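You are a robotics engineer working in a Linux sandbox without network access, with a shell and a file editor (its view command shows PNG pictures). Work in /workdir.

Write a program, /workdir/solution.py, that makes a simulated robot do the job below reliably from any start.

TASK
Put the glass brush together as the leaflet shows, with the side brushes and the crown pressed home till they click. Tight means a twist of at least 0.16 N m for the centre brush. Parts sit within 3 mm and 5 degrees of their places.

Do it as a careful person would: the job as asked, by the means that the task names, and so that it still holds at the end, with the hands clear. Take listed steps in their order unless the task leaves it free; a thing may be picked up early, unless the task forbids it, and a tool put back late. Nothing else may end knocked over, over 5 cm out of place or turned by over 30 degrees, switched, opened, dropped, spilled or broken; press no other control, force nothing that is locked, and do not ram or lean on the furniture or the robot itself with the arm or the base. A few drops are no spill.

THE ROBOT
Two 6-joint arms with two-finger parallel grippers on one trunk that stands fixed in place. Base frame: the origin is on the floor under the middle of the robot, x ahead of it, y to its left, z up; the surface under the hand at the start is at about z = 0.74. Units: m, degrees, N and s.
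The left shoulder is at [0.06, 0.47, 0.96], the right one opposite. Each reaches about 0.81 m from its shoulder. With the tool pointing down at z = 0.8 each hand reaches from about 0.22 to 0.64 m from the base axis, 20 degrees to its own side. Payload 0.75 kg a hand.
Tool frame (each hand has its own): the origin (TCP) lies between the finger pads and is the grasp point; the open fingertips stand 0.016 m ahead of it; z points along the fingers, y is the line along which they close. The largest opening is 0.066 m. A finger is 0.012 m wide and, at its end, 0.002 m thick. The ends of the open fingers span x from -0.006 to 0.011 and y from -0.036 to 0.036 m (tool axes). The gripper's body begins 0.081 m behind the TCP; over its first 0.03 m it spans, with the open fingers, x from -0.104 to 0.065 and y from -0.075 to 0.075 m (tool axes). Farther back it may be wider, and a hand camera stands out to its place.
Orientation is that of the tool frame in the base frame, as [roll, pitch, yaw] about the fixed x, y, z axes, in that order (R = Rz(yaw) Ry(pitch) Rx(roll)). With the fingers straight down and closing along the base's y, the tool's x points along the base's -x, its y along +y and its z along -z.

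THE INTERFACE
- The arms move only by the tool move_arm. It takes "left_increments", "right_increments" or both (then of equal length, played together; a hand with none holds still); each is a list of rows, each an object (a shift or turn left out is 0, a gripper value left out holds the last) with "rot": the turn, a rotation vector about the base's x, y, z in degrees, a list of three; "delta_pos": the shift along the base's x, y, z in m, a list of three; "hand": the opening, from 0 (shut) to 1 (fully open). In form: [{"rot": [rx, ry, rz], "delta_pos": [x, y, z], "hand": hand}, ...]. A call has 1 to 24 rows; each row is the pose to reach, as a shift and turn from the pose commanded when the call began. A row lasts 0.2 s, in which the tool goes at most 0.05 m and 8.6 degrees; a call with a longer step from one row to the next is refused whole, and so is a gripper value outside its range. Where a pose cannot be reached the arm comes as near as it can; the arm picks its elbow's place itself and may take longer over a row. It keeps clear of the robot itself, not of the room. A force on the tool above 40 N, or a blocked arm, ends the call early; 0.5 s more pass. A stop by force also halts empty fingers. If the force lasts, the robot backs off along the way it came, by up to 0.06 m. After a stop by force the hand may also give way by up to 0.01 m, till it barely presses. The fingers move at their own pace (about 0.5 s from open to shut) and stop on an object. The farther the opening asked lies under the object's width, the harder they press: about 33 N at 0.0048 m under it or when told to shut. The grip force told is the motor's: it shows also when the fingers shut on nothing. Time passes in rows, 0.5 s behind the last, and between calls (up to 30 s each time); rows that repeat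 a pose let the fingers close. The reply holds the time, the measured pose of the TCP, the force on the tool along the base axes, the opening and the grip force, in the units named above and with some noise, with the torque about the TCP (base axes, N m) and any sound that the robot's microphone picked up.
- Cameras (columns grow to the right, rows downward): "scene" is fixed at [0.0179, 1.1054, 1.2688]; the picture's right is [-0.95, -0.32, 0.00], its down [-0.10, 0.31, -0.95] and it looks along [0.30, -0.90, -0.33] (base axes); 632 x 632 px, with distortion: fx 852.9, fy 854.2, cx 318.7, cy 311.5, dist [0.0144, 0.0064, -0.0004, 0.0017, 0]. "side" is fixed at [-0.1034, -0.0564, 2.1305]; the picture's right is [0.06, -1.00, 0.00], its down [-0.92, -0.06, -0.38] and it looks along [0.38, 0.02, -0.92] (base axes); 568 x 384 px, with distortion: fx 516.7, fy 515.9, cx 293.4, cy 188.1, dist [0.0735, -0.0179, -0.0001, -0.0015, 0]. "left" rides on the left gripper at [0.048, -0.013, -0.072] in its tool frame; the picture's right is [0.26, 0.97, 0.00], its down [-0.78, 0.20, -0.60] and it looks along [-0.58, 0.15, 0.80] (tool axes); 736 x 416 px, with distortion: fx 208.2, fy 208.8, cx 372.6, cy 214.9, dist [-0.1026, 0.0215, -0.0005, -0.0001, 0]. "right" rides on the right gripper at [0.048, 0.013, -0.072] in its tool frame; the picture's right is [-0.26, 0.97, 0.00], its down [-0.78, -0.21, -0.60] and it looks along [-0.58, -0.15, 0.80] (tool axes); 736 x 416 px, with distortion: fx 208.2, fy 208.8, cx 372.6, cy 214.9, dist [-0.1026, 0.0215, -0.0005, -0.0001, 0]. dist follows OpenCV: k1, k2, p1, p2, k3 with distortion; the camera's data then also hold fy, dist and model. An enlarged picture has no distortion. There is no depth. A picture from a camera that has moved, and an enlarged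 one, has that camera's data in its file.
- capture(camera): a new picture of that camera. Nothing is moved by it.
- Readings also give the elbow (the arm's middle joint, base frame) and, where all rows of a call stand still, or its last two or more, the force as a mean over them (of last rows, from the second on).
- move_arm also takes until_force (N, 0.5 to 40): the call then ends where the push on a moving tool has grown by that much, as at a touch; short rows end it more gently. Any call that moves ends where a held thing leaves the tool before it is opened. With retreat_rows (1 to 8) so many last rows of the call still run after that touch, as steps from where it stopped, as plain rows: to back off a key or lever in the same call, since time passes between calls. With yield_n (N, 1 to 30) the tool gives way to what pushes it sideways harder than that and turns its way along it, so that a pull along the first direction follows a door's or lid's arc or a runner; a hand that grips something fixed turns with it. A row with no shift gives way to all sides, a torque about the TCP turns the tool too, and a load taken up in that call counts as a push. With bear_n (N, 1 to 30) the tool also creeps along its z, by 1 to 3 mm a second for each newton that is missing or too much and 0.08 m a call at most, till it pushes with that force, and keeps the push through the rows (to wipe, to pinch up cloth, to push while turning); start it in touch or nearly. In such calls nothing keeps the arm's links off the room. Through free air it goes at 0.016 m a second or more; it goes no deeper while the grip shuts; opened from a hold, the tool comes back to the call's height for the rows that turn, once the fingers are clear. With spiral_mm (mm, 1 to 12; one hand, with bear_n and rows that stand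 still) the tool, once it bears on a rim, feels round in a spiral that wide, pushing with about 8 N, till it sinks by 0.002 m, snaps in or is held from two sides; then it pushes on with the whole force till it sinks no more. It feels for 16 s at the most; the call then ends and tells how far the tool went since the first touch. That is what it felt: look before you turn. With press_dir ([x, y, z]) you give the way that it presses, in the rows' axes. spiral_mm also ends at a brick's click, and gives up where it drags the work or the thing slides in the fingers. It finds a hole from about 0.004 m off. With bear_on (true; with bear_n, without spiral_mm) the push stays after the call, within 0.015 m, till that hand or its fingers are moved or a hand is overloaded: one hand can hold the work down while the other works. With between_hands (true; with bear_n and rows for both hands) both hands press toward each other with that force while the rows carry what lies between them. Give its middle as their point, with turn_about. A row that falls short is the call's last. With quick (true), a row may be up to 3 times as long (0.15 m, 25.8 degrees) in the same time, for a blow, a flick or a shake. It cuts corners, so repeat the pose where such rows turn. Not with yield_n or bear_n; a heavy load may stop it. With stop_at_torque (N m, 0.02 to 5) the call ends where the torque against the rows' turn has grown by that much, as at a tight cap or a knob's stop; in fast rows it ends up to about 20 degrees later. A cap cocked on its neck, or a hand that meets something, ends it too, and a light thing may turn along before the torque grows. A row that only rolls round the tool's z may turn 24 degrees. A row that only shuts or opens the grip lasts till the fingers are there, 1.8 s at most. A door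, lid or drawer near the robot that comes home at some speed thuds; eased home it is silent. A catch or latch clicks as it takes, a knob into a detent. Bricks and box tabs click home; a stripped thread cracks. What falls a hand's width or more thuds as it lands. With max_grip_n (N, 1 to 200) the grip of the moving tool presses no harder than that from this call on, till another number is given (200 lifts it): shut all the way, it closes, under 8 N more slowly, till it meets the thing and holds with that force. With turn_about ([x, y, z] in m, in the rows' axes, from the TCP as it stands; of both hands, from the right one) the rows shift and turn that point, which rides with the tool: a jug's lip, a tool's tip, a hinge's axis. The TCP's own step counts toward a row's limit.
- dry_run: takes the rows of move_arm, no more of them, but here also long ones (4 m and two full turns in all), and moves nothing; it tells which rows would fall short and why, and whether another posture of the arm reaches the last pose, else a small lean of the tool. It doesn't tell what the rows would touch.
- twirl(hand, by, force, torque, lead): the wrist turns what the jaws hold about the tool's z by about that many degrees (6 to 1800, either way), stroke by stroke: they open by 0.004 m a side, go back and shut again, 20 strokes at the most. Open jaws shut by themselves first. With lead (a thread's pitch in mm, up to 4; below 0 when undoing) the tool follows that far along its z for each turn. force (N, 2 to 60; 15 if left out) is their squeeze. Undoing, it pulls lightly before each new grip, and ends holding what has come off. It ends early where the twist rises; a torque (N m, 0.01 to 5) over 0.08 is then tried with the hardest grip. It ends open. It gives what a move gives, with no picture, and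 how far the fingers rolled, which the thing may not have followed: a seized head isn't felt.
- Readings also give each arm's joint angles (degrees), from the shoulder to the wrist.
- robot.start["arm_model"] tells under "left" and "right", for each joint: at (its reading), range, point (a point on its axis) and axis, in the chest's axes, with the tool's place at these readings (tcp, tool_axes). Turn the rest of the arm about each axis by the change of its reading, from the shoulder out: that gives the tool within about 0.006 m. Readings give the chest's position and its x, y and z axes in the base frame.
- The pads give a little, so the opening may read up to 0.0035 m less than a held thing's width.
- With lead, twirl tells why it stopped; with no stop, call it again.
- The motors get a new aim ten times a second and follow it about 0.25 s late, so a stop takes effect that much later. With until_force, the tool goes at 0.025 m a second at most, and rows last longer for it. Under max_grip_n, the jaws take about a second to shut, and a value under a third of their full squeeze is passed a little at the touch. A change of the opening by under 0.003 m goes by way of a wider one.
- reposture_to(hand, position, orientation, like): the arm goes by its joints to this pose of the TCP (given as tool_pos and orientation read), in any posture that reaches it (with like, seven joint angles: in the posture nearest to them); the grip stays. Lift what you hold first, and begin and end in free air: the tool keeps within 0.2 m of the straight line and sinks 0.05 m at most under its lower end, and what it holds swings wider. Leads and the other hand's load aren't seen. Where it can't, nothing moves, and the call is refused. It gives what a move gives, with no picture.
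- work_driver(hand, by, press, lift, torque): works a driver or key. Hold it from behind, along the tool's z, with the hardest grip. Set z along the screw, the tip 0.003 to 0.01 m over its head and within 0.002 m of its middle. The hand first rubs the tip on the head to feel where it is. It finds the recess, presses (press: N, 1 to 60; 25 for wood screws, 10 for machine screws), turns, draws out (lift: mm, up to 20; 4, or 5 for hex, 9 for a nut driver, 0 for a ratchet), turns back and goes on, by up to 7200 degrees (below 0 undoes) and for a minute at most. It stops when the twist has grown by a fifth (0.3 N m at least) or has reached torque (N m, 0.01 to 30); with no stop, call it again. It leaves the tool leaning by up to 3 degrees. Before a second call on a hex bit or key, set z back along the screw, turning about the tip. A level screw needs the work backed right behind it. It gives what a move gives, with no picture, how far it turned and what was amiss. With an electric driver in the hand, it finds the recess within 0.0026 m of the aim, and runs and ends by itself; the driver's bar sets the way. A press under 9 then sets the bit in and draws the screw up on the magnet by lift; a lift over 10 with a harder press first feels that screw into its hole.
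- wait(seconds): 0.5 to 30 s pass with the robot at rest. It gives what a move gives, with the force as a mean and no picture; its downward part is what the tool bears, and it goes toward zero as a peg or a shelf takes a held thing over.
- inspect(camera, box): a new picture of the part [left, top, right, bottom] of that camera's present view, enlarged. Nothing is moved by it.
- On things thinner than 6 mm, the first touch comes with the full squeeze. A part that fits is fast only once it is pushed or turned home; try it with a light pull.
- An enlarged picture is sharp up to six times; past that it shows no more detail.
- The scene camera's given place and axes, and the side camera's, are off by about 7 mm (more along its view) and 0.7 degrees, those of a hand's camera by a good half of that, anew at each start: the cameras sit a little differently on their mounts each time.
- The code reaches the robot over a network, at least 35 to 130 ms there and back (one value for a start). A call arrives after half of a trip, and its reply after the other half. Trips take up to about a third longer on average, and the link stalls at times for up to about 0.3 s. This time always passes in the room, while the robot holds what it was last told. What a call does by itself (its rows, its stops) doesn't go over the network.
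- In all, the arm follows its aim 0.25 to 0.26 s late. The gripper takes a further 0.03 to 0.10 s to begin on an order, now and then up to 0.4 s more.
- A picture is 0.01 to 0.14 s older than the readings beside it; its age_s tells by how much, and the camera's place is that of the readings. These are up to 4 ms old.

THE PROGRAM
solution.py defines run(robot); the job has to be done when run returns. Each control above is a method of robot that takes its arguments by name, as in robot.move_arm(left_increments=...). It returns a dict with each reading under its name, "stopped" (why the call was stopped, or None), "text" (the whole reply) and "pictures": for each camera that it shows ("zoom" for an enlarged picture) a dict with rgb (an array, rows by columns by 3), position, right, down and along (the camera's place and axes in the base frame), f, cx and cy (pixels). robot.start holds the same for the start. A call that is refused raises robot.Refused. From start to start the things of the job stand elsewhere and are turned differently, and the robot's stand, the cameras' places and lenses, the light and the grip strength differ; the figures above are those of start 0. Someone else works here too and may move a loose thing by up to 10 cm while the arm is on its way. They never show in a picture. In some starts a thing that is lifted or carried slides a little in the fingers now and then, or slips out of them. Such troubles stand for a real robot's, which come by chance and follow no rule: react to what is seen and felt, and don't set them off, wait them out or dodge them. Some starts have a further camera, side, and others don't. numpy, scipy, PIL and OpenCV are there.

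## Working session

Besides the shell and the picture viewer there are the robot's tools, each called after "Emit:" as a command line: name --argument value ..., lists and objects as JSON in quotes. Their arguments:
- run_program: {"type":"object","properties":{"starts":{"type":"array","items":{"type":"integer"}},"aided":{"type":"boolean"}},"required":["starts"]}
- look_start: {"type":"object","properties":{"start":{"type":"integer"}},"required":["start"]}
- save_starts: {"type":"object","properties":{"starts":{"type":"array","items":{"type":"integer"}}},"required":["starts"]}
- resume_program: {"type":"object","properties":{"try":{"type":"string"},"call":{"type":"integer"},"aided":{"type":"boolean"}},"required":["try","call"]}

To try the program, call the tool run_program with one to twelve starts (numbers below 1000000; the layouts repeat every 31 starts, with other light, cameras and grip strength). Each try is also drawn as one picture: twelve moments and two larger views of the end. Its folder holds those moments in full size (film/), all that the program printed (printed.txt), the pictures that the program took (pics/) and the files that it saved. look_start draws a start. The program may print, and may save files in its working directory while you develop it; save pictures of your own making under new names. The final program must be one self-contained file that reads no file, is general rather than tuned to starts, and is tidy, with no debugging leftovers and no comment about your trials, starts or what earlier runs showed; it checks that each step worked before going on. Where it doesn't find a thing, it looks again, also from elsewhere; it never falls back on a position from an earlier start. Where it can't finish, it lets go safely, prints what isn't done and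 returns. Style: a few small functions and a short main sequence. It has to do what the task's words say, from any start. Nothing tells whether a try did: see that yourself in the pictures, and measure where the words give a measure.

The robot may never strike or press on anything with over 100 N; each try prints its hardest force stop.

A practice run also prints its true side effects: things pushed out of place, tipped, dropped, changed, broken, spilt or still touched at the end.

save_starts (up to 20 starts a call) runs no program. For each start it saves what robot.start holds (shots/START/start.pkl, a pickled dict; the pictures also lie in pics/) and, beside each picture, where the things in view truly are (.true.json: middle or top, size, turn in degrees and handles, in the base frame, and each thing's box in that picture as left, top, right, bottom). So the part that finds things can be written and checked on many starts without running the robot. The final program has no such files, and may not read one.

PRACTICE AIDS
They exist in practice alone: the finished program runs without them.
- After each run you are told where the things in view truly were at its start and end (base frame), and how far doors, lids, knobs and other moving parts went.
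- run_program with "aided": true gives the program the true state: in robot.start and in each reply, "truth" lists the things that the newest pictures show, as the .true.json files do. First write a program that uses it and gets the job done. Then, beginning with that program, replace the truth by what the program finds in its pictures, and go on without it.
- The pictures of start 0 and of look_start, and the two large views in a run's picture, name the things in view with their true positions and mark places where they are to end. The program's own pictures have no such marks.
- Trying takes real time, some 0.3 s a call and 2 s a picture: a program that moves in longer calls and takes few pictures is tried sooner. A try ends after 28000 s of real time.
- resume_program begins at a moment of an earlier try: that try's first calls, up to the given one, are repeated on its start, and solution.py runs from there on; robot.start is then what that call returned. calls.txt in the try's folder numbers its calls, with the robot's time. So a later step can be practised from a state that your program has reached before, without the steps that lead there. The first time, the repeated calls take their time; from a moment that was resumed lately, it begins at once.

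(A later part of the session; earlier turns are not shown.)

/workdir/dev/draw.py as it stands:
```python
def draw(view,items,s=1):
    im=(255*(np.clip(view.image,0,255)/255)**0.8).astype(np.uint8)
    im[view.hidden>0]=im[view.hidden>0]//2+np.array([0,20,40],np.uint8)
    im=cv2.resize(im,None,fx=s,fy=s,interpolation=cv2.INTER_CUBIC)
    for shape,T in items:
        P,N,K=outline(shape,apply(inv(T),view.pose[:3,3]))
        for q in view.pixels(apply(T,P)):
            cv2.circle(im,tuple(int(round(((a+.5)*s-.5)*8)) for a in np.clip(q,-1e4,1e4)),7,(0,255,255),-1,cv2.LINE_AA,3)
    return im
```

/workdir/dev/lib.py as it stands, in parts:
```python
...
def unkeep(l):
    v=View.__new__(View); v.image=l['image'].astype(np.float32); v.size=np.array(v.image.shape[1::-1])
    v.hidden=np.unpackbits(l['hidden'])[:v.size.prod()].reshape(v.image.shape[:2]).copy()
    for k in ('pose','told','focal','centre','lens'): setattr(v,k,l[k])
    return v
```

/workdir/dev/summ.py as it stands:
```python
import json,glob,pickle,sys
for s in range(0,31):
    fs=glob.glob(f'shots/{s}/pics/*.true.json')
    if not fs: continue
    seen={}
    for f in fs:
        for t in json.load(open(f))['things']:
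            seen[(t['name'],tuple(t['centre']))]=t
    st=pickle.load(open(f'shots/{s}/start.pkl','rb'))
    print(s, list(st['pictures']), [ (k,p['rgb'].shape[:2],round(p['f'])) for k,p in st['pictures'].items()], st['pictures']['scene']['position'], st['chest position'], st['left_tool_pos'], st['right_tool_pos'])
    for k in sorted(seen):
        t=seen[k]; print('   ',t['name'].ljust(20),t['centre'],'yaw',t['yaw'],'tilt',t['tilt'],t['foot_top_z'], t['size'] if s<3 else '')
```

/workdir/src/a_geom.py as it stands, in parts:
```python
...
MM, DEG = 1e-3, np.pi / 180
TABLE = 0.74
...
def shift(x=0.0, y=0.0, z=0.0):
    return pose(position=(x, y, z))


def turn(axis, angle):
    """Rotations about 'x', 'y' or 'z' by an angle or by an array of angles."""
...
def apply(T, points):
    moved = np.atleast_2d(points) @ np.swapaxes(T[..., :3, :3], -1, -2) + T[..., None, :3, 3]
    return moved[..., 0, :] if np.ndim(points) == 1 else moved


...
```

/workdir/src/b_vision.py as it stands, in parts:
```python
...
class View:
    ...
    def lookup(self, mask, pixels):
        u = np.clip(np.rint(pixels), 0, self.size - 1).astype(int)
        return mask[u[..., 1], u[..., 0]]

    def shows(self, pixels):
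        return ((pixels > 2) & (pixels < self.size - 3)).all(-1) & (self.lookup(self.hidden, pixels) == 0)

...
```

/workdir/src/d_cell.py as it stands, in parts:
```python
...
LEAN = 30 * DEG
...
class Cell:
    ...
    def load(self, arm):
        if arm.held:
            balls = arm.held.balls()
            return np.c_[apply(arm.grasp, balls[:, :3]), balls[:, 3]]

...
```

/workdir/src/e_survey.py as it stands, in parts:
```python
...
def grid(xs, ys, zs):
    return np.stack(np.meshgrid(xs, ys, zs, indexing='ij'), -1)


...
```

```bash
cd /workdir; cat src/d_cell.py src/e_survey.py
```

```text
# ---------------------------------------------------------------- the room, paths and looks

LEAN = 30 * DEG


class Thing:
    def __init__(self, name, place):
        self.name, self.shape, self.pose, self.mounted = name, SHAPES[name], place, False
        self.length = max(size[3] for _, size in self.shape)
        self.radius = max(norm(size[:2]) + size[4:6].max() for _, size in self.shape)

    def middle(self):
        return along(self.pose, self.length / 2)

    def balls(self):
        """Small balls on the thing's skin, in its own frame."""
        rings = [(x, y, z, max(r0, r1)) for _, (x, y, z0, z1, r0, r1, _, _) in self.shape
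                 for z in np.linspace(z0, z1, 2 + int((z1 - z0) / 0.03))]
        return np.array([(x + r * np.cos(a), y + r * np.sin(a), z, 0) for x, y, z, r in rings
                         for a in np.linspace(0, 2 * np.pi, 2 + int(r / 0.003), endpoint=False)])

    def distance(self, points, place=None):
        """How far points lie from the thing (roughly, where they are far from it)."""
        local = apply(inv(self.pose if place is None else place), points)
        far = np.maximum(norm(local[..., :2], axis=-1) - self.radius, abs(local[..., 2] - self.length / 2) - self.length / 2)
        near = far < 0.08
        p, (x, y, z0, z1, r0, r1, bore, _) = local[near][:, None], np.array([size for _, size in self.shape]).T
        r = np.hypot(p[..., 0] - x, p[..., 1] - y)
        radial = np.maximum(r - np.maximum(r0, r1), np.where(bore > 0, bore - r, -1))
        axial = np.maximum(z0 - p[..., 2], p[..., 2] - z1)
        inside = np.minimum(np.maximum(radial, axial), 0)
        far[near] = (np.hypot(np.maximum(radial, 0), np.maximum(axial, 0)) + inside).min(-1)
        return far


def between(a, b, step=5 * DEG):
    """Evenly spaced joint angles from a (left out) to b."""
    d = abs(b - a)
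    return np.linspace(a, b, 2 + int(max(d[:3].sum() * 1.2, norm(d)) / step))[1:]


def frames(forward, side):
    """Rotations whose z points forward and whose y lies towards the side."""
    x = unit(np.cross(side, forward))
    T = np.zeros(x.shape[:-1] + (4, 4)) + np.eye(4)
    T[..., :3, 0], T[..., :3, 1], T[..., :3, 2] = x, np.cross(unit(forward), x), unit(forward)
    return T


class Cell:
    """The two arms and all that is known of the things around them."""

    def __init__(self, robot):
        self.robot, self.random = robot, np.random.default_rng(0)
        self.reading = dict(robot.start)
        self.arms = [Arm(robot, side, self.reading) for side in ('left', 'right')]
        for arm in self.arms:
            for finger in np.split(finger_balls(OPEN), 2):
                arm.camera.hide(apply(arm.told_tool, finger[:, :3]), finger[:, 3])
        self.things, self.floor = [], TABLE + 0.2
        self.leaflet, self.leaflet_width = shift(0.5, 0, TABLE), 2.0

    def other(self, arm):
        return self.arms[arm is self.arms[0]]

    def load(self, arm):
        if arm.held:
            balls = arm.held.balls()
            return np.c_[apply(arm.grasp, balls[:, :3]), balls[:, 3]]

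    def room(self, points):
        """How far points lie from the table, the robot's stand and the leaflet leaning behind the work."""
        x, y, z = np.moveaxis(points, -1, 0)
        stand = np.minimum(np.maximum(x - 0.2, z - 0.85), np.maximum(np.hypot(x - 0.06, abs(y) - 0.47) - 0.09, z - 0.98))
        back, across, up = np.moveaxis(apply(inv(self.leaflet), points), -1, 0)
        leaflet = np.max([up * np.sin(LEAN) - back * np.cos(LEAN), abs(across) - self.leaflet_width / 2, up - 0.27], axis=0)
        return np.min([z - self.floor, 0.65 - abs(y), stand, leaflet], axis=0)

    def clearance(self, arm, q, gap=None, load=None, ignore=(), alone=False):
        """How near the arm and its load come to anything, at each of these joint angles."""
        points, radii = arm.balls(q, gap, load)
        free, other = self.room(points), self.other(arm)
        for thing in self.things:
            if thing not in ignore and thing is not arm.held:
                free = np.minimum(free, thing.distance(points))
        if not alone:
            theirs, sizes = other.balls(other.q)
            near = ((points > theirs.min(0) - 0.15) & (points < theirs.max(0) + 0.15)).all(-1)
            free[near] = np.minimum(free[near], (cdist(points[near], theirs) - sizes).min(-1, initial=1))
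        return (free - radii).min(-1)

    def path(self, arm, goal, margin=25 * MM):
        """A free way for the joints, straight or by way of postures in between."""
        start, load = arm.q, self.load(arm)
        ends = self.clearance(arm, np.array([start, goal]), load=load) - 2 * MM

        def free(a, b):
            way = between(a, b, 3 * DEG)
            gone = [norm(way - end, axis=1) for end in (start, goal)]
            need = np.minimum(margin, np.minimum(ends[0] + 0.02 * gone[0], ends[1] + 0.02 * gone[1]))
            return all((self.clearance(arm, way[k], load=load) > need[k]).all() for k in np.s_[2::4, :])

        if free(start, goal):
            return between(start, goal)
        mix = self.random.uniform(0, 1, (400, 1)).round() * 0.8 + self.random.uniform(0, 0.2, (400, 6))
        mix[::2] = self.random.uniform(0, 1, (200, 1))
        vias = start + mix * (goal - start) + self.random.normal(0, 1, (400, 6)) * self.random.uniform(0.05, 0.7, (400, 1))
        vias = vias[leeway(vias) > 0]
        vias = vias[self.clearance(arm, vias, load=load) > margin]
        trees = [[], []]
        for via in vias[np.argsort(norm(vias - start, axis=1) + norm(vias - goal, axis=1))][:120]:
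            for k, end in enumerate((start, goal)):
                if free(end, via):
                    trees[k].append(via)
                    for link in trees[1 - k][::-1][:4]:
                        if free(via, link):
                            corners = [start] + [via, link][::1 - 2 * k] + [goal]
                            return np.vstack([between(a, b) for a, b in zip(corners, corners[1:])])
        raise Trouble(f'no free way for the {arm.side} arm')

    def travel(self, arm, goal):
        if arm.drive(self.path(arm, goal)):
            raise Trouble(f'the {arm.side} arm was stopped on its way')
        if arm.held:
            arm.held.pose = arm.tool() @ arm.grasp

    def park(self, arm):
        goal = np.array([np.sign(arm.shoulder[1, 3]) * -15, -25, 105, 0, 85, 0]) * DEG
        if norm(arm.q - goal) > 5 * DEG:
            self.travel(arm, goal)

    def viewpoints(self, arm, target, distance, count=3000):
        """Free postures in which the hand's camera looks past the fingers at a point."""
        forward = unit(self.random.normal(0, 1, (count, 3)) - 0.6 * UP)
        T = frames(forward, self.random.normal(0, 1, (count, 3))) @ turn('y', 5 * DEG)
        T[:, :3, 3] = target - forward * self.random.uniform(*distance, (count, 1)) - T[:, :3, :3] @ arm.eye[:3, 3]
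        q = arm.solve(T)
        q = q[(leeway(q) > 3 * DEG) & (forward[:, 2] < 0)][:400]
        return q[self.clearance(arm, q, load=self.load(arm)) > 30 * MM]

    def best_view(self, arm, thing, earlier, distance):
        """The posture that shows most of a thing, from another side than the earlier views."""
        q = self.viewpoints(arm, thing.middle(), distance, 8000)
        if not len(q):
            raise Trouble(f'the {arm.side} hand cannot look at the {thing.name}')
        eyes, balls = arm.tool(q) @ arm.eye, thing.balls()
        points = apply(thing.pose, balls[np.linspace(0, len(balls) - 1, 12).astype(int), :3])
        arm.camera.pose = np.eye(4)
        seen = arm.camera.shows(arm.camera.pixels(apply(inv(eyes), points)))
        sight = points + np.linspace(0.1, 0.8, 8)[:, None, None, None] * (eyes[:, None, :3, 3] - points)
        for other in self.things:
            seen &= (other is thing) | (other.distance(sight).min(0) > 2 * MM)
        middles, radii = self.other(arm).balls(self.other(arm).q)
        seen &= (cdist(sight.reshape(-1, 3), middles[::2]) > 1.2 * radii[::2]).all(1).reshape(8, len(q), -1).all(0)
        rays = unit(eyes[:, :3, 3] - thing.middle())
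        alike = [abs(rays @ unit(view.pose[:3, 3] - thing.middle())) for view in earlier]
        alike.append(abs(rays @ thing.pose[:3, 2]) * (thing.length > thing.radius))
        return q[np.argmax(2 * seen.mean(1) - np.max(alike, 0) ** 3 - 0.08 * norm(q - arm.q, axis=1))]

    def snap(self, arm, target=None, radius=None):
        """A picture from the hand's camera, enlarged around a target if one is given."""
        if target is None:
            picture = self.robot.capture(camera=arm.side)['pictures'][arm.side]
        else:
            arm.camera.pose = arm.tool() @ arm.eye
            corners = arm.camera.pixels(target + radius * unit(self.random.normal(0, 1, (300, 3))))
            low = np.clip(corners.min(0), 0, arm.camera.size - 60)
            high = np.clip(corners.max(0), low + 60, arm.camera.size)
            picture = self.robot.inspect(camera=arm.side, box=[int(v) for v in (*low, *high)])['pictures']['zoom']
        view = View(picture)
        view.arm, view.pose = arm, arm.camera_pose(view.told)
        for each in self.arms:
            points, radii = each.balls(each.q)
            fingers = np.split(np.arange(len(finger_balls(0))), 2)
            for group in fingers + [[k] for k in range(fingers[1][-1] + 1, len(points))] * (each is not arm):
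                view.hide(points[group], radii[group])
        return view


# ---------------------------------------------------------------- finding things

def grid(xs, ys, zs):
    return np.stack(np.meshgrid(xs, ys, zs, indexing='ij'), -1)


def overview(cell, count=4):
    """Wide pictures that together show the whole table and the leaflet from several sides."""
    points = grid(np.linspace(0.24, 0.72, 9), np.linspace(-0.6, 0.48, 19), [0.77, 0.88]).reshape(-1, 3)
    points = points[(points[:, 2] > 0.8) == (points[:, 0] > 0.62)]
    wanted, views = np.ones(len(points)), []
    for arm in cell.arms:
        for _ in range(count):
            targets = points[cell.random.integers(len(points), size=12000)]
            q = cell.viewpoints(arm, targets, (0.3, 0.5), len(targets))
            eyes = arm.tool(q) @ arm.eye
            local = apply(inv(eyes), points)
            arm.camera.pose = np.eye(4)
            seen = arm.camera.shows(arm.camera.pixels(local)) * np.clip(2.5 - 3.5 * norm(local, axis=-1), 0, 1)
            apart = np.min([norm(eyes[:, :3, 3] - v.pose[:3, 3], axis=1) for v in views] + [np.full(len(q), 0.16)], axis=0)
            best = np.argmax(seen @ wanted * (apart + 0.03) / (8 + norm(q - arm.q, axis=1)))
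            cell.travel(arm, q[best])
            views.append(cell.snap(arm))
            wanted *= 1 - 0.6 * seen[best]
        cell.park(arm)
    return views


def calibrate(cell, base):
    """Looks at the base from many postures and fits both arms' errors and the base's place to that."""
    sights = []
    for arm in cell.arms:
        visited, seen = [], 0
        for _ in range(16):
            options = cell.viewpoints(arm, base.middle(), (0.24, 0.42))
            options = options[arm.tool(options)[:, 2, 2] < -0.5]
            novelty = cdist(options * (2, 2, 2, 1.5, 1.5, 0.7), np.array(visited or [arm.q]) * (2, 2, 2, 1.5, 1.5, 0.7)).min(1)
            visited.append(options[np.argmax(novelty - 0.25 * norm(options - arm.q, axis=1))])
            cell.travel(arm, visited[-1])
            view = cell.snap(arm, base.middle(), 0.14)
            if not seen:
                arm.told_eye = inv(arm.told_tool) @ view.told
            fit = find_base(view)
            if fit:
                sights.append((arm, view.told, inv(view.pose) @ fit.pose))
                seen += 1
            if seen == 9:
                break
        else:
            raise Trouble('the base is not seen well enough')
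        cell.park(arm)
    spread = np.tile(np.r_[[1 * DEG] * 3, [3 * DEG] * 3, [5 * MM] * 3, [0.4 * DEG] * 3, [4 * MM] * 3, [0.4 * DEG] * 3], 2)
    rough, noise = base.pose, np.array([0.4 * MM, 0.4 * MM, 0.6 * MM, 0.1 * DEG, 0.1 * DEG, 0.1 * DEG])

    def misfit(x):
        for arm, errors in zip(cell.arms, np.split(x[:36] * spread, 2)):
            arm.adjust(errors)
        base.pose = rough @ shift(*x[36:38] * MM) @ turn('z', x[38] * DEG)
        gaps = [inv(arm.camera_pose(told) @ seen) @ base.pose for arm, told, seen in sights]
        return np.r_[np.ravel([untwist(T @ turn('z', np.pi * (T[0, 0] < 0))) / noise for T in gaps]), x[:36]]

    x = least_squares(misfit, least_squares(misfit, np.zeros(39)).x, loss='soft_l1', f_scale=2).x
    left = misfit(x)[:-36]
    DEBUG('calib', np.sqrt((left.reshape(-1, 6) ** 2).mean(0)), base.pose[:2, 3] * 1000)
    if np.median(abs(left)) > 2:
        raise Trouble('the arms could not be calibrated')
    return x[:36] * spread
```

```bash
cd /workdir; cat dev/lib.py dev/debug.py dev/xlib.py dev/build.sh dev/show.py; nproc; free -g
```

```text
import glob,os
exec(''.join(open(f).read() for f in sorted(glob.glob('/workdir/src/*.py'))))
np.set_printoptions(precision=2,suppress=True,linewidth=170)
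import pickle,sys,time
from mont import mont
exec(open('/workdir/dev/draw.py').read())
exec(open('/workdir/dev/debug.py').read())
np.set_printoptions(precision=2,suppress=True,linewidth=170)
def unkeep(l):
    v=View.__new__(View); v.image=l['image'].astype(np.float32); v.size=np.array(v.image.shape[1::-1])
    v.hidden=np.unpackbits(l['hidden'])[:v.size.prod()].reshape(v.image.shape[:2]).copy()
    for k in ('pose','told','focal','centre','lens'): setattr(v,k,l[k])
    return v


# ---- development helpers
import pickle, time, traceback
np.set_printoptions(precision=1, suppress=True, linewidth=170)
LOG = []
def DEBUG(*a):
    print(*a)
def SAVE():
    pickle.dump(LOG, open('log.pkl', 'wb'))
def truth_of(robot, name, reply=None):
    return [t for t in (reply or robot.start).get('truth', []) if t['name'] == name]
def keep(view, tag, **kw):
    LOG.append(dict(tag=tag, image=np.clip(view.image, 0, 255).astype(np.uint8), hidden=np.packbits(view.hidden), pose=view.pose, told=view.told, focal=view.focal, centre=view.centre, lens=view.lens, **kw))
CALLS = []
def TRACE(arm, control, options):
    r = arm.reading
    CALLS.append(dict(side=arm.side, control=control, options=options, t=r['t'], q=arm.q, aim=arm.aim.copy(), force=arm.read('force'), moment=arm.read('moment'),
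        width=arm.read('width'), grip=arm.read('gripper_force'), stopped=r['stopped'], text=r['text'], tool=arm.tool()))
def SAVE():
    pickle.dump(LOG, open('log.pkl', 'wb')); pickle.dump(CALLS, open('calls.pkl', 'wb'))
def extra(arm):
    import re
    return ' | '.join(l for l in arm.reading['text'].split('\n') if not re.match(r'\s*(left_|right_|chest|t:)', l) and l.strip() and 'joints allow' not in l)[:300]
def cached(cell, path):
    c = pickle.load(open(path, 'rb'))
    for arm, e, x in zip(cell.arms, np.split(c['err'], 2), c['eyes']):
        arm.told_eye = x; arm.adjust(e)
    return c
def truth_pose(t):
    T = pose(position=t['centre']) @ turn('z', t['yaw'] * DEG)
    return T
def grasp_pose(h, tilt, flip, depth, azimuth):
    return turn('z', azimuth) @ shift(z=h) @ turn('y', tilt) @ turn('x', np.pi) @ turn('z', np.pi * flip) @ shift(-2 * MM, 0, -depth)
def locate(cell, thing, arm, n=2, tag=None, slack=(8,8,8,6,6,3), distance=(0.2,0.3), own=None):
    views=[]
    for k in range(n):
        cell.travel(arm, cell.best_view(arm, thing, views, distance))
        if own: thing.pose=own.tool()@own.grasp
        views.append(cell.snap(arm, thing.middle(), 0.02+0.55*max(thing.length,2*thing.radius)))
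        if own: views[-1].pose=inv(own.tool())@views[-1].pose; views[-1].world=own.tool()@views[-1].pose
    fit=Fit(views, thing.shape, own.grasp if own else thing.pose, slack, 10)
    for v in views: keep(v, tag or thing.name, name=thing.name, place=fit.pose)
    d=untwist(inv(own.grasp if own else thing.pose)@fit.pose)
    print('locate',thing.name,'moved',d[:3]/MM,d[3:]/DEG,'score %.2f doubt %.2f %.2f'%(fit.score,fit.doubt(0)/MM,fit.doubt(thing.length)/MM))
    if own: own.grasp=fit.pose; thing.pose=own.tool()@own.grasp
    else: thing.pose=fit.pose
def state(arm,tag,goal=None):
    e=(arm.tool()-goal)[:3,3]/MM if goal is not None else arm.tool()[:3,3]/MM
    print(tag,'t%.0f'%arm.reading['t'],e,'F',arm.read('force'),'M',arm.read('moment').round(2).tolist(),'w%.1f'%(arm.read('width')/MM),extra(arm).split('joints allow')[0])
def setup(robot, cal):
    cell=Cell(robot); c=cached(cell,cal); cell.floor=TABLE
    base=Thing('base',c['base']); cell.things.append(base)
    for t in robot.start['truth']:
        name={'centre brush':'centre brush','crown brush':'crown','guide ring':'guide ring','side brush':'red brush'}.get(t['name'])
        if name:
            th=Thing(name,np.eye(4)); th.pose=truth_pose(t)
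            if t['tilt']>45: th.pose=th.pose@turn('x',t['tilt']*DEG)
            th.pose=th.pose@shift(z=-th.length/2); cell.things.append(th)
    return cell,base
def best_q(cell,arm,Ts,**kw):
    q=arm.solve(Ts); ok=leeway(q)>0
    c=np.where(ok,np.minimum(cell.clearance(arm,q,**kw),0.02)+0.01*np.minimum(leeway(q),0.5)-0.001*norm(q-arm.q,axis=1),-1)
    k=np.argmax(c); print('best',k,c[k].round(3),q[k]/DEG); return Ts[k]
def put_centre(cell,base,L,R,tilt=0):
        th=[t for t in cell.things if t.name=='centre brush'][0]
        locate(cell,th,R,n=2)
        az=np.arange(0,360,10)*DEG
        T=best_q(cell,R,th.pose@grasp_pose(0.150,tilt,0,6*MM,az),gap=0.05)
        R.gap=0.05
        cell.travel(R,R.solve(shift(z=0.03)@T))
        R.glide(T,3)
        R.held,R.grasp=th,inv(R.tool())@th.pose
        R.grip(0); state(R,'grip',T)
        R.glide(shift(z=0.06)@T)
        goal=best_q(cell,R,base.pose@turn('z',az)@shift(z=0.056)@inv(R.grasp))
        cell.travel(R,R.solve(shift(z=0.015)@goal)); R.glide(goal,2); th.pose=R.tool()@R.grasp
        locate(cell,th,L,own=R,n=1)
        goal=best_q(cell,R,base.pose@turn('z',az)@shift(z=0.046)@inv(R.grasp))
        R.glide(shift(z=0.005)@goal,4); state(R,'hover',goal)
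        R.glide(shift(z=-0.012)@goal,learn=0); state(R,'down',goal)
        R.grip(0.045); R.held=None; th.pose=base.pose@shift(z=0.035)
        return th
def watch(cell,L,base,th,tag=''):
    v=cell.snap(L,along(base.pose,0.07),0.12); b0=getattr(base,'first',base.pose); base.first=b0
    f=Fit([v],base.shape,base.pose,(8,8,0.2,0.1,0.1,20),8,[(th.shape,th.pose)]); th.pose=f.pose@inv(base.pose)@th.pose; base.pose=f.pose
    g=Fit([v],th.shape,th.pose,(0.3,0.3,3,1,1,1),3); d=untwist(inv(b0)@f.pose); keep(v,'watch',name=th.name,place=g.pose)
    print(tag,'base',(f.pose-b0)[:2,3]/MM,'yaw %.1f s%.2f'%(d[5]/DEG,f.score),'brush z %.1f'%((g.pose[2,3]-TABLE)/MM),'tilt',g.pose[:2,2]/DEG)
#!/bin/bash
cd /workdir; cat src/*.py dev/debug.py "$@" > solution.py; python3 -c "import ast;ast.parse(open('solution.py').read())"
from lib import *
run,tags=sys.argv[1],sys.argv[2].split(',')
ims=[]
for l in pickle.load(open(f'runs/{run}/log.pkl','rb')):
    if l['tag'] in tags or tags==['all']:
        v=unkeep(l); ims.append(draw(v,[(SHAPES[l['name']],l['place'])] if 'place' in l else []))
a=sys.argv[3:]
if len(a)>2: ims=eval('ims['+a[2]+']')
mont('/tmp/a.png',ims,int(a[0]) if a else 2,float(a[1]) if len(a)>1 else 1)
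print(len(ims))
2
               total        used        free      shared  buff/cache   available
Mem:               3           0           3           0           0           3
Swap:              0           0           0
```

```bash
cd /workdir; ls -la --time-style=full-iso runs | tail -22; ls -la --time-style=full-iso runs/015_start0; cat dev/x5.py; cat dev/draw.py dev/mont.py; python3 dev/summ.py | head -70; PYTHONPATH=$PYTHONPATH:dev python3 dev/show.py 015_start0 wide 2 1
```

```text
drwxr-xr-x  4 agent agent 4096 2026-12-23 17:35:44.861601848 +0000 005_start1
drwxr-xr-x  4 agent agent 4096 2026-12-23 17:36:09.801602900 +0000 005_start2
drwxr-xr-x  4 agent agent 4096 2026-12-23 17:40:41.837614374 +0000 006_start2
drwxr-xr-x  4 agent agent 4096 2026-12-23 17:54:00.413648057 +0000 007_start0
drwxr-xr-x  4 agent agent 4096 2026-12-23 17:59:58.681663168 +0000 008_start0
drwxr-xr-x  4 agent agent 4096 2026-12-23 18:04:37.622538148 +0000 009_start0
drwxr-xr-x  4 agent agent 4096 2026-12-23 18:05:50.323645392 +0000 010_start0
drwxr-xr-x  4 agent agent 4096 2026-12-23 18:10:25.265197593 +0000 010_start3
drwxr-xr-x  4 agent agent 4096 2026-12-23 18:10:49.461198614 +0000 010_start5
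drwxr-xr-x  4 agent agent 4096 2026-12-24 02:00:36.172460445 +0000 011_start3
drwxr-xr-x  4 agent agent 4096 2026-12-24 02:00:38.596460547 +0000 011_start5
drwxr-xr-x  4 agent agent 4096 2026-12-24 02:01:51.244463611 +0000 012_start0
drwxr-xr-x  4 agent agent 4096 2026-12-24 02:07:04.100476807 +0000 013_start0
drwxr-xr-x  4 agent agent 4096 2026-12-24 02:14:14.784494973 +0000 014_start0
drwxr-xr-x  4 agent agent 4096 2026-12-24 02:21:15.408512714 +0000 015_start0
drwxr-xr-x  4 agent agent 4096 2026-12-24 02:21:12.308512583 +0000 015_start1
drwxr-xr-x  4 agent agent 4096 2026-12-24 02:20:39.556511202 +0000 015_start2
drwxr-xr-x  4 agent agent 4096 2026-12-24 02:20:41.400511279 +0000 015_start3
drwxr-xr-x  4 agent agent 4096 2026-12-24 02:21:00.348512079 +0000 015_start4
drwxr-xr-x  4 agent agent 4096 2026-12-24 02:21:55.612514410 +0000 015_start5
drwxr-xr-x  4 agent agent 4096 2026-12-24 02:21:00.108512069 +0000 015_start6
drwxr-xr-x  4 agent agent 4096 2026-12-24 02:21:38.192513675 +0000 015_start7
total 8712
drwxr-xr-x  4 agent agent    4096 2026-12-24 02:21:15.408512714 +0000 .
drwxr-xr-x 29 agent agent    4096 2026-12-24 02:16:50.020501520 +0000 ..
-rw-r--r--  1 agent agent     947 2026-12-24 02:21:00.074850189 +0000 cal.pkl
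-rw-r--r--  1 agent agent  166739 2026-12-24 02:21:00.084512068 +0000 calls.pkl
-rw-r--r--  1 agent agent    1688 1970-01-01 00:00:00.000000000 +0000 calls.txt
drwxr-xr-x  2 agent agent    4096 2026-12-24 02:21:15.400512714 +0000 film
-rw-r--r--  1 agent agent 1020680 1970-01-01 00:00:00.000000000 +0000 film.png
-rw-r--r--  1 agent agent 7659152 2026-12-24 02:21:00.082357694 +0000 log.pkl
drwxr-xr-x  2 agent agent    4096 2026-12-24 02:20:49.497906663 +0000 pics
-rw-r--r--  1 agent agent     154 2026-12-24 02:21:00.068512067 +0000 printed.txt
-rw-r--r--  1 agent agent   37553 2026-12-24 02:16:50.028459012 +0000 solution.py
def run(robot):
    try:
        cell=Cell(robot)
        for arm in cell.arms: cell.park(arm)
        views=overview(cell)
        fits=[f for f in map(find_base,views) if f]; print([round(f.score,2) for f in fits])
        T=max(fits,key=lambda f:f.score*f.support).pose
        base=Thing('base',shift(*T[:2,3],TABLE)@turn('z',np.arctan2(T[1,0],T[0,0]))); cell.things.append(base)
        err=calibrate(cell,base)
        pickle.dump(dict(err=err,eyes=[a.told_eye for a in cell.arms],base=base.pose),open('cal.pkl','wb'))
        for v in views: v.pose=v.arm.camera_pose(v.told); keep(v,'wide',side=v.arm.side)
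    except Exception: traceback.print_exc()
    SAVE()
def draw(view,items,s=1):
    im=(255*(np.clip(view.image,0,255)/255)**0.8).astype(np.uint8)
    im[view.hidden>0]=im[view.hidden>0]//2+np.array([0,20,40],np.uint8)
    im=cv2.resize(im,None,fx=s,fy=s,interpolation=cv2.INTER_CUBIC)
    for shape,T in items:
        P,N,K=outline(shape,apply(inv(T),view.pose[:3,3]))
        for q in view.pixels(apply(T,P)):
            cv2.circle(im,tuple(int(round(((a+.5)*s-.5)*8)) for a in np.clip(q,-1e4,1e4)),7,(0,255,255),-1,cv2.LINE_AA,3)
    return im
import sys
from PIL import Image, ImageDraw
def mont(out, files, cols=2, scale=1.0, label=True):
    ims=[Image.open(f).convert('RGB') if isinstance(f,str) else Image.fromarray(f) for f in files]
    ims=[i.resize((int(i.width*scale),int(i.height*scale)),Image.LANCZOS) for i in ims]
    w=max(i.width for i in ims); h=max(i.height for i in ims)
    rows=(len(ims)+cols-1)//cols
    M=Image.new('RGB',(w*cols,h*rows))
    d=ImageDraw.Draw(M)
    for k,i in enumerate(ims):
        M.paste(i,((k%cols)*w,(k//cols)*h))
        if label: d.text(((k%cols)*w+3,(k//cols)*h+3), files[k].replace('runs/','').replace('pics/','')[-32:] if isinstance(files[k],str) else str(k), fill=(255,255,0))
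    M.save(out)
if __name__=='__main__':
    mont(sys.argv[1], sys.argv[4:], int(sys.argv[2]), float(sys.argv[3]))
0 ['scene', 'right', 'left', 'side'] [('scene', (632, 632), 853), ('right', (416, 736), 208), ('left', (416, 736), 208), ('side', (384, 568), 517)] [0.0179 1.1054 1.2688] [-0.0002, 0.0, 0.9599] [0.3659, 0.2036, 1.0511] [0.3164, -0.1585, 1.0353]
    brush base           [0.444, -0.076, 0.763] yaw -86.0 tilt 0 [0.74, 0.786] [0.17, 0.17, 0.046]
    centre brush         [0.563, -0.223, 0.827] yaw 56.0 tilt 0 [0.74, 0.914] [0.054, 0.054, 0.174]
    centre brush board   [0.435, -0.34, 0.752] yaw -90.0 tilt 0 [0.74, 0.764] [0.25, 0.19, 0.024]
    crown brush          [0.352, -0.223, 0.767] yaw 101.0 tilt 0 [0.748, 0.785] [0.038, 0.038, 0.038]
    guide ring           [0.478, -0.444, 0.754] yaw 84.0 tilt 0 [0.747, 0.76] [0.126, 0.126, 0.012]
    side brush           [0.341, 0.023, 0.763] yaw 79.0 tilt 90 [0.731, 0.794] [0.046, 0.046, 0.158]
    side brush           [0.363, 0.31, 0.819] yaw -31.0 tilt 0 [0.74, 0.898] [0.046, 0.046, 0.158]
    side brush           [0.411, 0.2, 0.771] yaw 98.0 tilt 90 [0.748, 0.794] [0.046, 0.046, 0.158]
    side brush           [0.526, 0.063, 0.819] yaw -153.0 tilt 0 [0.74, 0.898] [0.046, 0.046, 0.158]
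    side brush board     [0.433, 0.185, 0.753] yaw -92.0 tilt 0 [0.74, 0.766] [0.18, 0.18, 0.026]
1 ['scene', 'right', 'left', 'side'] [('scene', (632, 632), 853), ('right', (416, 736), 208), ('left', (416, 736), 208), ('side', (384, 568), 471)] [0.0148 1.1151 1.184 ] [-0.0, -0.0, 0.9599] [0.3341, 0.1183, 1.043] [0.3285, -0.1325, 1.0273]
    brush base           [0.467, -0.055, 0.763] yaw -80.0 tilt 0 [0.74, 0.786] [0.17, 0.17, 0.046]
    centre brush         [0.568, -0.37, 0.767] yaw -101.0 tilt 90 [0.73, 0.804] [0.054, 0.054, 0.174]
    centre brush board   [0.38, -0.338, 0.752] yaw -92.0 tilt 0 [0.74, 0.764] [0.25, 0.19, 0.024]
    crown brush          [0.535, -0.213, 0.759] yaw 121.0 tilt 0 [0.74, 0.778] [0.038, 0.038, 0.038]
    glass brush leaflet  [0.698, -0.061, 0.873] yaw -96.0 tilt 0 [0.74, 1.005] [0.42, 0.193, 0.265]
    guide ring           [0.383, -0.472, 0.753] yaw 130.0 tilt 6 [0.738, 0.768] [0.126, 0.126, 0.012]
    side brush           [0.318, -0.069, 0.819] yaw -63.0 tilt 0 [0.74, 0.898] [0.046, 0.046, 0.158]
    side brush           [0.331, 0.159, 0.771] yaw -177.0 tilt 90 [0.739, 0.802] [0.046, 0.046, 0.158]
    side brush           [0.463, 0.327, 0.819] yaw -95.0 tilt 0 [0.74, 0.898] [0.046, 0.046, 0.158]
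    side brush           [0.527, 0.153, 0.819] yaw 18.0 tilt 0 [0.74, 0.898] [0.046, 0.046, 0.158]
    side brush board     [0.324, 0.178, 0.753] yaw -91.0 tilt 0 [0.74, 0.766] [0.18, 0.18, 0.026]
2 ['scene', 'right', 'left', 'side'] [('scene', (632, 632), 853), ('right', (416, 736), 208), ('left', (416, 736), 208), ('side', (384, 568), 434)] [-0.0347  1.0052  1.2426] [0.0, -0.0, 0.9599] [0.3432, 0.0871, 0.9702] [0.3157, -0.1611, 1.0655]
    brush base           [0.476, -0.114, 0.763] yaw -89.0 tilt 0 [0.74, 0.786] [0.17, 0.17, 0.046]
    centre brush         [0.582, -0.307, 0.827] yaw 116.0 tilt 0 [0.74, 0.914] [0.054, 0.054, 0.174]
    centre brush board   [0.421, -0.395, 0.752] yaw -86.0 tilt 0 [0.74, 0.764] [0.25, 0.19, 0.024]
    crown brush          [0.469, -0.267, 0.767] yaw 88.0 tilt 0 [0.748, 0.786] [0.038, 0.038, 0.038]
    guide ring           [0.485, -0.483, 0.753] yaw -120.0 tilt 7 [0.738, 0.769] [0.126, 0.126, 0.012]
    side brush           [0.367, 0.273, 0.819] yaw -176.0 tilt 0 [0.74, 0.898] [0.046, 0.046, 0.158]
    side brush           [0.503, 0.279, 0.819] yaw -116.0 tilt 0 [0.74, 0.898] [0.046, 0.046, 0.158]
    side brush           [0.525, 0.063, 0.819] yaw 170.0 tilt 0 [0.74, 0.898] [0.046, 0.046, 0.158]
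    side brush           [0.566, 0.148, 0.819] yaw 12.0 tilt 0 [0.74, 0.898] [0.046, 0.046, 0.158]
    side brush board     [0.407, 0.114, 0.753] yaw -73.0 tilt 0 [0.74, 0.766] [0.18, 0.18, 0.026]
3 ['scene', 'right', 'left', 'side'] [('scene', (632, 632), 853), ('right', (416, 736), 208), ('left', (416, 736), 208), ('side', (384, 568), 517)] [0.1875 0.6925 1.1907] [-0.0, -0.0, 0.9599] [0.34, 0.1, 1.0141] [0.3697, -0.1944, 1.0142]
    brush base           [0.405, -0.11, 0.763] yaw -90.0 tilt 0 [0.74, 0.786] 
    centre brush         [0.413, -0.315, 0.835] yaw 1.0 tilt 0 [0.748, 0.922] 
    centre brush board   [0.387, -0.411, 0.752] yaw -105.0 tilt 0 [0.74, 0.764] 
    crown brush          [0.462, -0.238, 0.759] yaw 109.0 tilt 0 [0.74, 0.778] 
    glass brush leaflet  [0.677, -0.2, 0.873] yaw -82.0 tilt 0 [0.74, 1.005] 
    guide ring           [0.337, -0.546, 0.752] yaw -36.0 tilt 6 [0.738, 0.766] 
    side brush           [0.354, 0.023, 0.819] yaw -21.0 tilt 0 [0.74, 0.898] 
    side brush           [0.416, 0.244, 0.819] yaw -63.0 tilt 0 [0.74, 0.898] 
    side brush           [0.467, 0.041, 0.77] yaw 158.0 tilt 82 [0.736, 0.804] 
    side brush           [0.467, 0.164, 0.771] yaw -30.0 tilt 90 [0.743, 0.798] 
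    side brush board     [0.385, 0.14, 0.753] yaw -90.0 tilt 0 [0.74, 0.766] 
4 ['scene', 'right', 'left', 'side'] [('scene', (632, 632), 806), ('right', (416, 736), 208), ('left', (416, 736), 208), ('side', (384, 568), 517)] [0.2145 0.7887 1.2487] [0.0001, -0.0, 0.96] [0.3402, 0.099, 1.0287] [0.3643, -0.2061, 1.0181]
    brush base           [0.355, -0.11, 0.763] yaw -90.0 tilt 0 [0.74, 0.786] 
    centre brush         [0.446, -0.25, 0.827] yaw 24.0 tilt 0 [0.74, 0.914] 
    centre brush board   [0.303, -0.41, 0.752] yaw -69.0 tilt 0 [0.74, 0.764] 
    crown brush          [0.244, -0.411, 0.767] yaw -51.0 tilt 0 [0.748, 0.785] 
    glass brush leaflet  [0.654, -0.073, 0.873] yaw -103.0 tilt 0 [0.74, 1.005] 
    guide ring           [0.337, -0.521, 0.754] yaw -80.0 tilt 1 [0.747, 0.76] 
    side brush           [0.32, 0.267, 0.819] yaw -34.0 tilt 0 [0.74, 0.898] 
    side brush           [0.353, 0.027, 0.819] yaw -136.0 tilt 0 [0.74, 0.898] 
    side brush           [0.466, 0.051, 0.819] yaw 162.0 tilt 0 [0.74, 0.898] 
    side brush           [0.579, 0.161, 0.763] yaw -177.0 tilt 90 [0.737, 0.789] 
    side brush board     [0.335, 0.14, 0.753] yaw -90.0 tilt 0 [0.74, 0.766] 
5 ['scene', 'right', 'left', 'side'] [('scene', (632, 632), 746), ('right', (416, 736), 208), ('left', (416, 736), 208), ('side', (384, 568), 447)] [-0.3387  0.5157  1.1459] [0.0002, -0.0, 0.9599] [0.2769, 0.0864, 1.0705] [0.3853, -0.1619, 0.9705]
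    brush base           [0.355, -0.06, 0.763] yaw -90.0 tilt 0 [0.74, 0.786] 
    centre brush         [0.442, -0.201, 0.827] yaw 101.0 tilt 0 [0.74, 0.914] 
    centre brush board   [0.389, -0.389, 0.752] yaw -105.0 tilt 0 [0.74, 0.764] 
    crown brush          [0.272, -0.192, 0.759] yaw 44.0 tilt 0 [0.74, 0.778] 
    glass brush leaflet  [0.642, -0.095, 0.873] yaw -85.0 tilt 0 [0.74, 1.005] 
    guide ring           [0.359, -0.392, 0.754] yaw 67.0 tilt 0 [0.748, 0.76] 
    side brush           [0.302, 0.064, 0.819] yaw 81.0 tilt 0 [0.74, 0.898] 
    side brush           [0.351, 0.283, 0.771] yaw 102.0 tilt 90 [0.748, 0.794] 
    side brush           [0.44, 0.151, 0.819] yaw -19.0 tilt 0 [0.74, 0.898] 
    side brush           [0.448, 0.283, 0.819] yaw -53.0 tilt 0 [0.74, 0.898] 
    side brush board     [0.338, 0.202, 0.753] yaw -88.0 tilt 0 [0.74, 0.766] 
8Traceback (most recent call last):
  File "/workdir/dev/summ.py", line 12, in <module>
    t=seen[k]; print('   ',t['name'].ljust(20),t['centre'],'yaw',t['yaw'],'tilt',t['tilt'],t['foot_top_z'], t['size'] if s<3 else '')
               ~~~~~^^^^^^^^^^^^^^^^^^^^^^^^^^^^^^^^^^^^^^^^^^^^^^^^^^^^^^^^^^^^^^^^^^^^^^^^^^^^^^^^^^^^^^^^^^^^^^^^^^^^^^^^^^^^^^^^^
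BrokenPipeError: [Errno 32] Broken pipe
```

View /tmp/a.png

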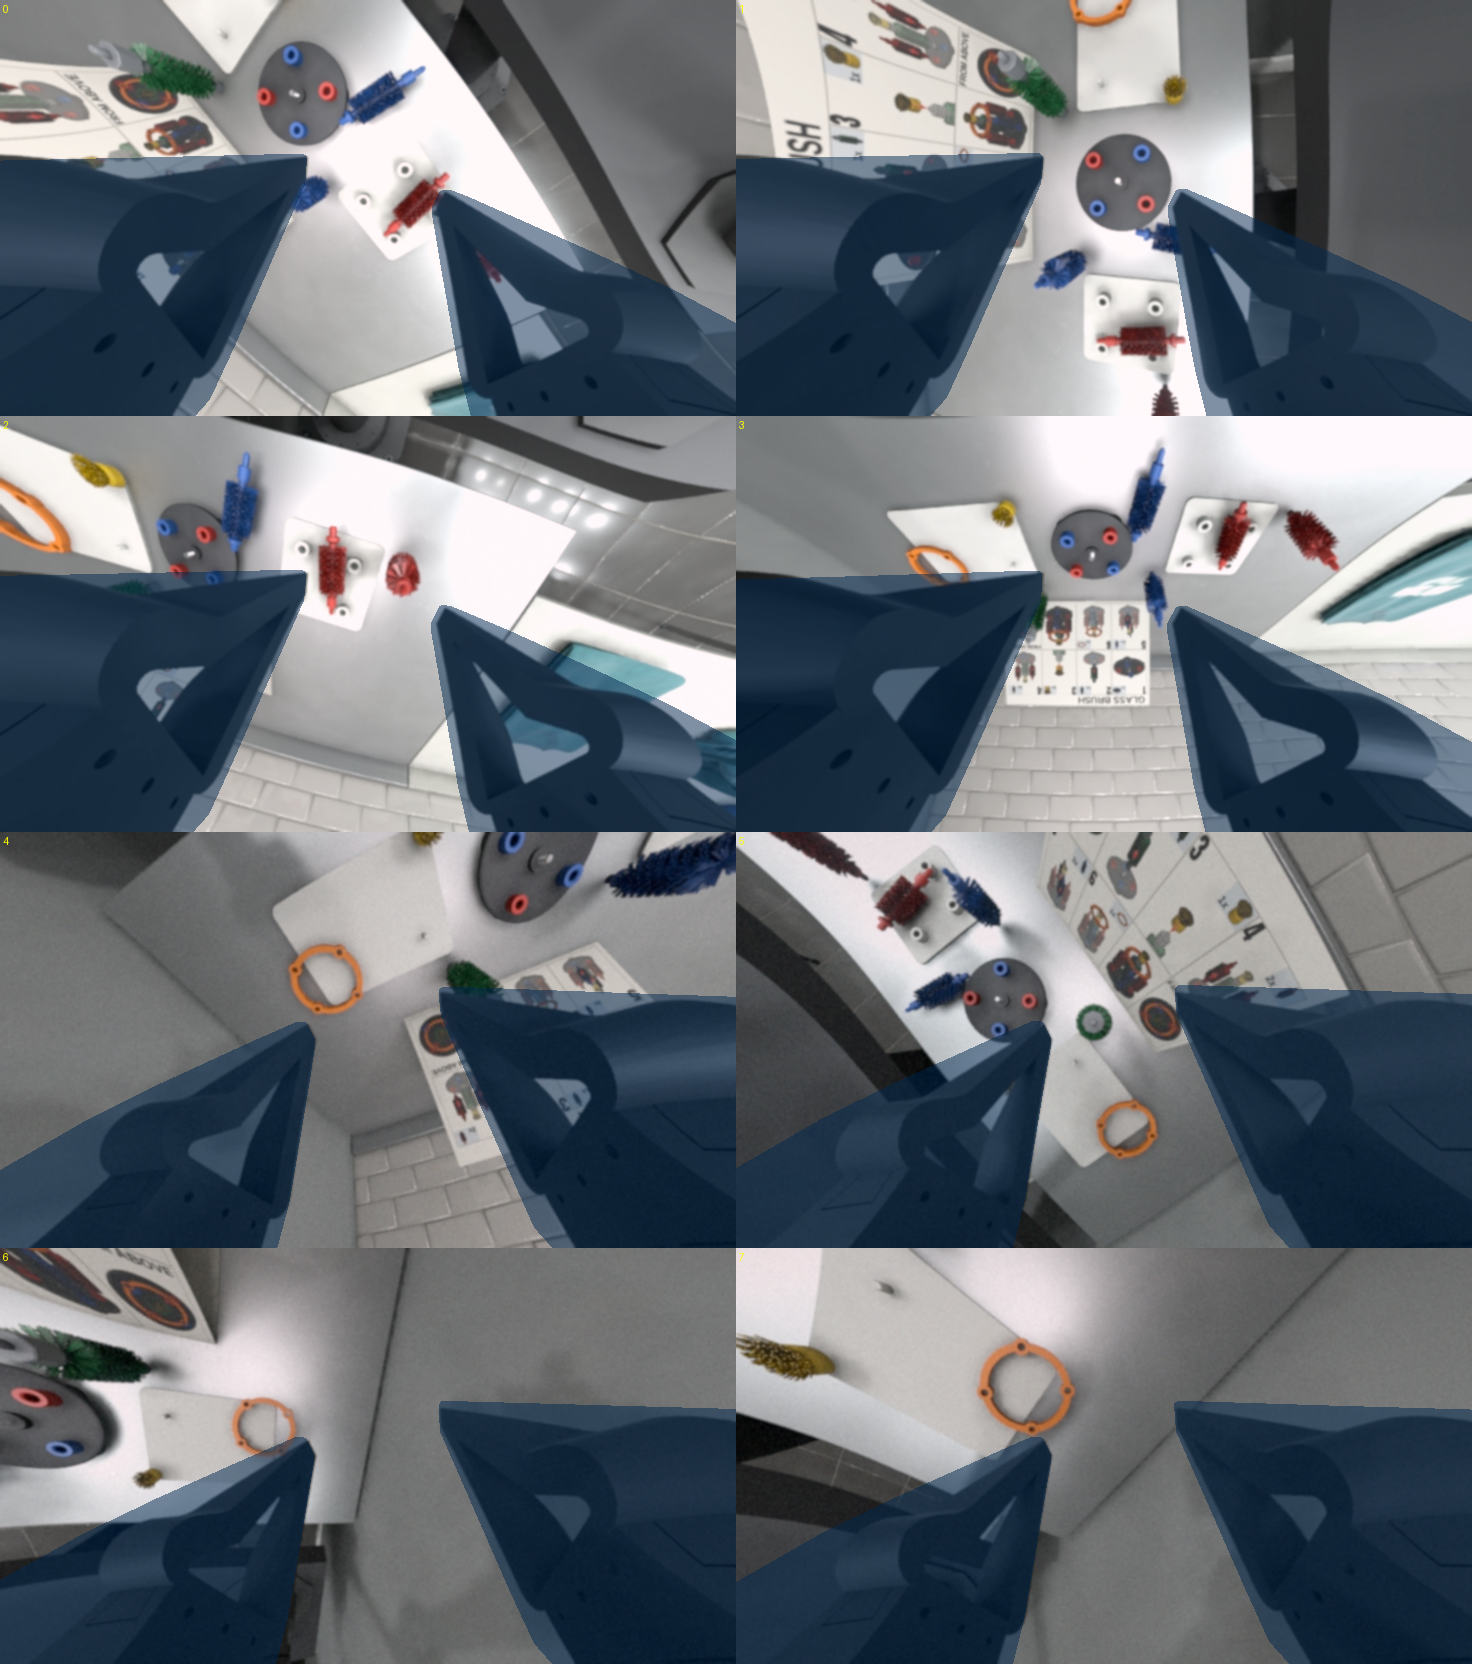

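```bash
cd /workdir; cat > dev/d1.py <<'EOF'
from lib import *
import json
def truth(s):
    seen={}
    for f in glob.glob(f'shots/{s}/**/*.true.json',recursive=True):
        j=json.load(open(f)); 
        for t in (j if isinstance(j,list) else j['things']): seen[(t['name'],tuple(t['centre']))]=t
    return list(seen.values())
def find_leaflet(views, leans=(LEAN,)):
    details = []
    for view in views:
        grey = np.log(view.image.mean(2) + 20)
        details.append(np.clip(cv2.GaussianBlur(grey, (0, 0), 1.5) - cv2.GaussianBlur(grey, (0, 0), 5), -0.15, 0.15))
    def match(x, yaw, lean):
        sheet = grid([0], np.arange(-0.45, 0.35, 0.008), np.arange(0.02, 0.29, 0.008))[0]
        place = shift(x, 0, TABLE) @ turn('z', yaw)
        points = apply(place @ turn('y', lean), sheet)
        pixels = [view.pixels(points) for view in views]
        values = np.array([view.lookup(d, p) * view.shows(p) for view, d, p in zip(views, details, pixels)])
        agree = np.convolve((values.sum(0) ** 2 - (values ** 2).sum(0)).sum(1), np.hanning(60) ** 0.3, 'same')
        return agree.max(), x, yaw/DEG, lean/DEG, (place @ shift(y=sheet[agree.argmax(), 0, 1]))[:2,3]
    r=sorted((match(x, yaw, lean) for x in np.arange(0.5, 0.8, 0.008) for yaw in np.arange(-18, 19, 3) * DEG for lean in leans),key=lambda r:-r[0])
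    return r
if __name__=='__main__':
  for s in range(8):
    views=[unkeep(l) for l in pickle.load(open(f'runs/015_start{s}/log.pkl','rb'))]
    t0=time.time(); r=find_leaflet(views,np.array([20,25,30,35])*DEG if s<3 else (LEAN,))
    print(s,round(time.time()-t0,1),[ (t['centre'],t['yaw']+90) for t in truth(s) if 'leaflet' in t['name']])
    for a in r[:2]+[x for x in r if abs(x[1]-r[0][1])>0.04][:1]: print('   ',np.round(a[:4],3).tolist(),a[4].round(3).tolist())
EOF
cd /workdir; PYTHONPATH=$PYTHONPATH:dev python3 dev/d1.py
```

```text
0 6.7 []
    [82.471, 0.628, 0.0, 30.0] [0.628, -0.21]
    [76.892, 0.636, -3.0, 30.0] [0.625, -0.202]
    [50.649, 0.588, 6.0, 35.0] [0.612, -0.233]
1 6.9 [([0.698, -0.061, 0.873], -6.0)]
    [200.068, 0.604, -6.0, 30.0] [0.594, -0.097]
    [192.263, 0.612, -9.0, 30.0] [0.598, -0.089]
    [116.894, 0.564, 3.0, 35.0] [0.573, -0.17]
2 7.0 []
    [195.845, 0.692, -9.0, 30.0] [0.667, -0.16]
    [192.121, 0.684, -9.0, 30.0] [0.659, -0.16]
    [149.832, 0.652, -3.0, 35.0] [0.643, -0.178]
3 1.8 [([0.677, -0.2, 0.873], 8.0)]
    [196.313, 0.548, 9.0, 30.0] [0.582, -0.215]
    [189.257, 0.556, 6.0, 30.0] [0.578, -0.209]
    [110.469, 0.588, 0.0, 30.0] [0.588, -0.226]
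4 1.8 [([0.654, -0.073, 0.873], -13.0)]
    [108.441, 0.572, -12.0, 30.0] [0.547, -0.119]
    [105.427, 0.58, -15.0, 30.0] [0.548, -0.118]
    [47.242, 0.532, -3.0, 30.0] [0.522, -0.194]
5 1.8 [([0.642, -0.095, 0.873], 5.0)]
    [216.545, 0.532, 6.0, 30.0] [0.549, -0.161]
    [214.769, 0.54, 3.0, 30.0] [0.546, -0.122]
    [117.289, 0.572, -3.0, 30.0] [0.561, -0.218]
6 1.9 []
    [116.018, 0.668, -6.0, 30.0] [0.661, -0.066]
    [114.896, 0.668, -3.0, 30.0] [0.664, -0.074]
    [67.691, 0.628, 6.0, 30.0] [0.647, -0.177]
7 1.8 []
    [242.208, 0.668, -6.0, 30.0] [0.65, -0.169]
    [226.969, 0.66, -3.0, 30.0] [0.651, -0.178]
    [153.092, 0.628, 3.0, 30.0] [0.641, -0.25]
```

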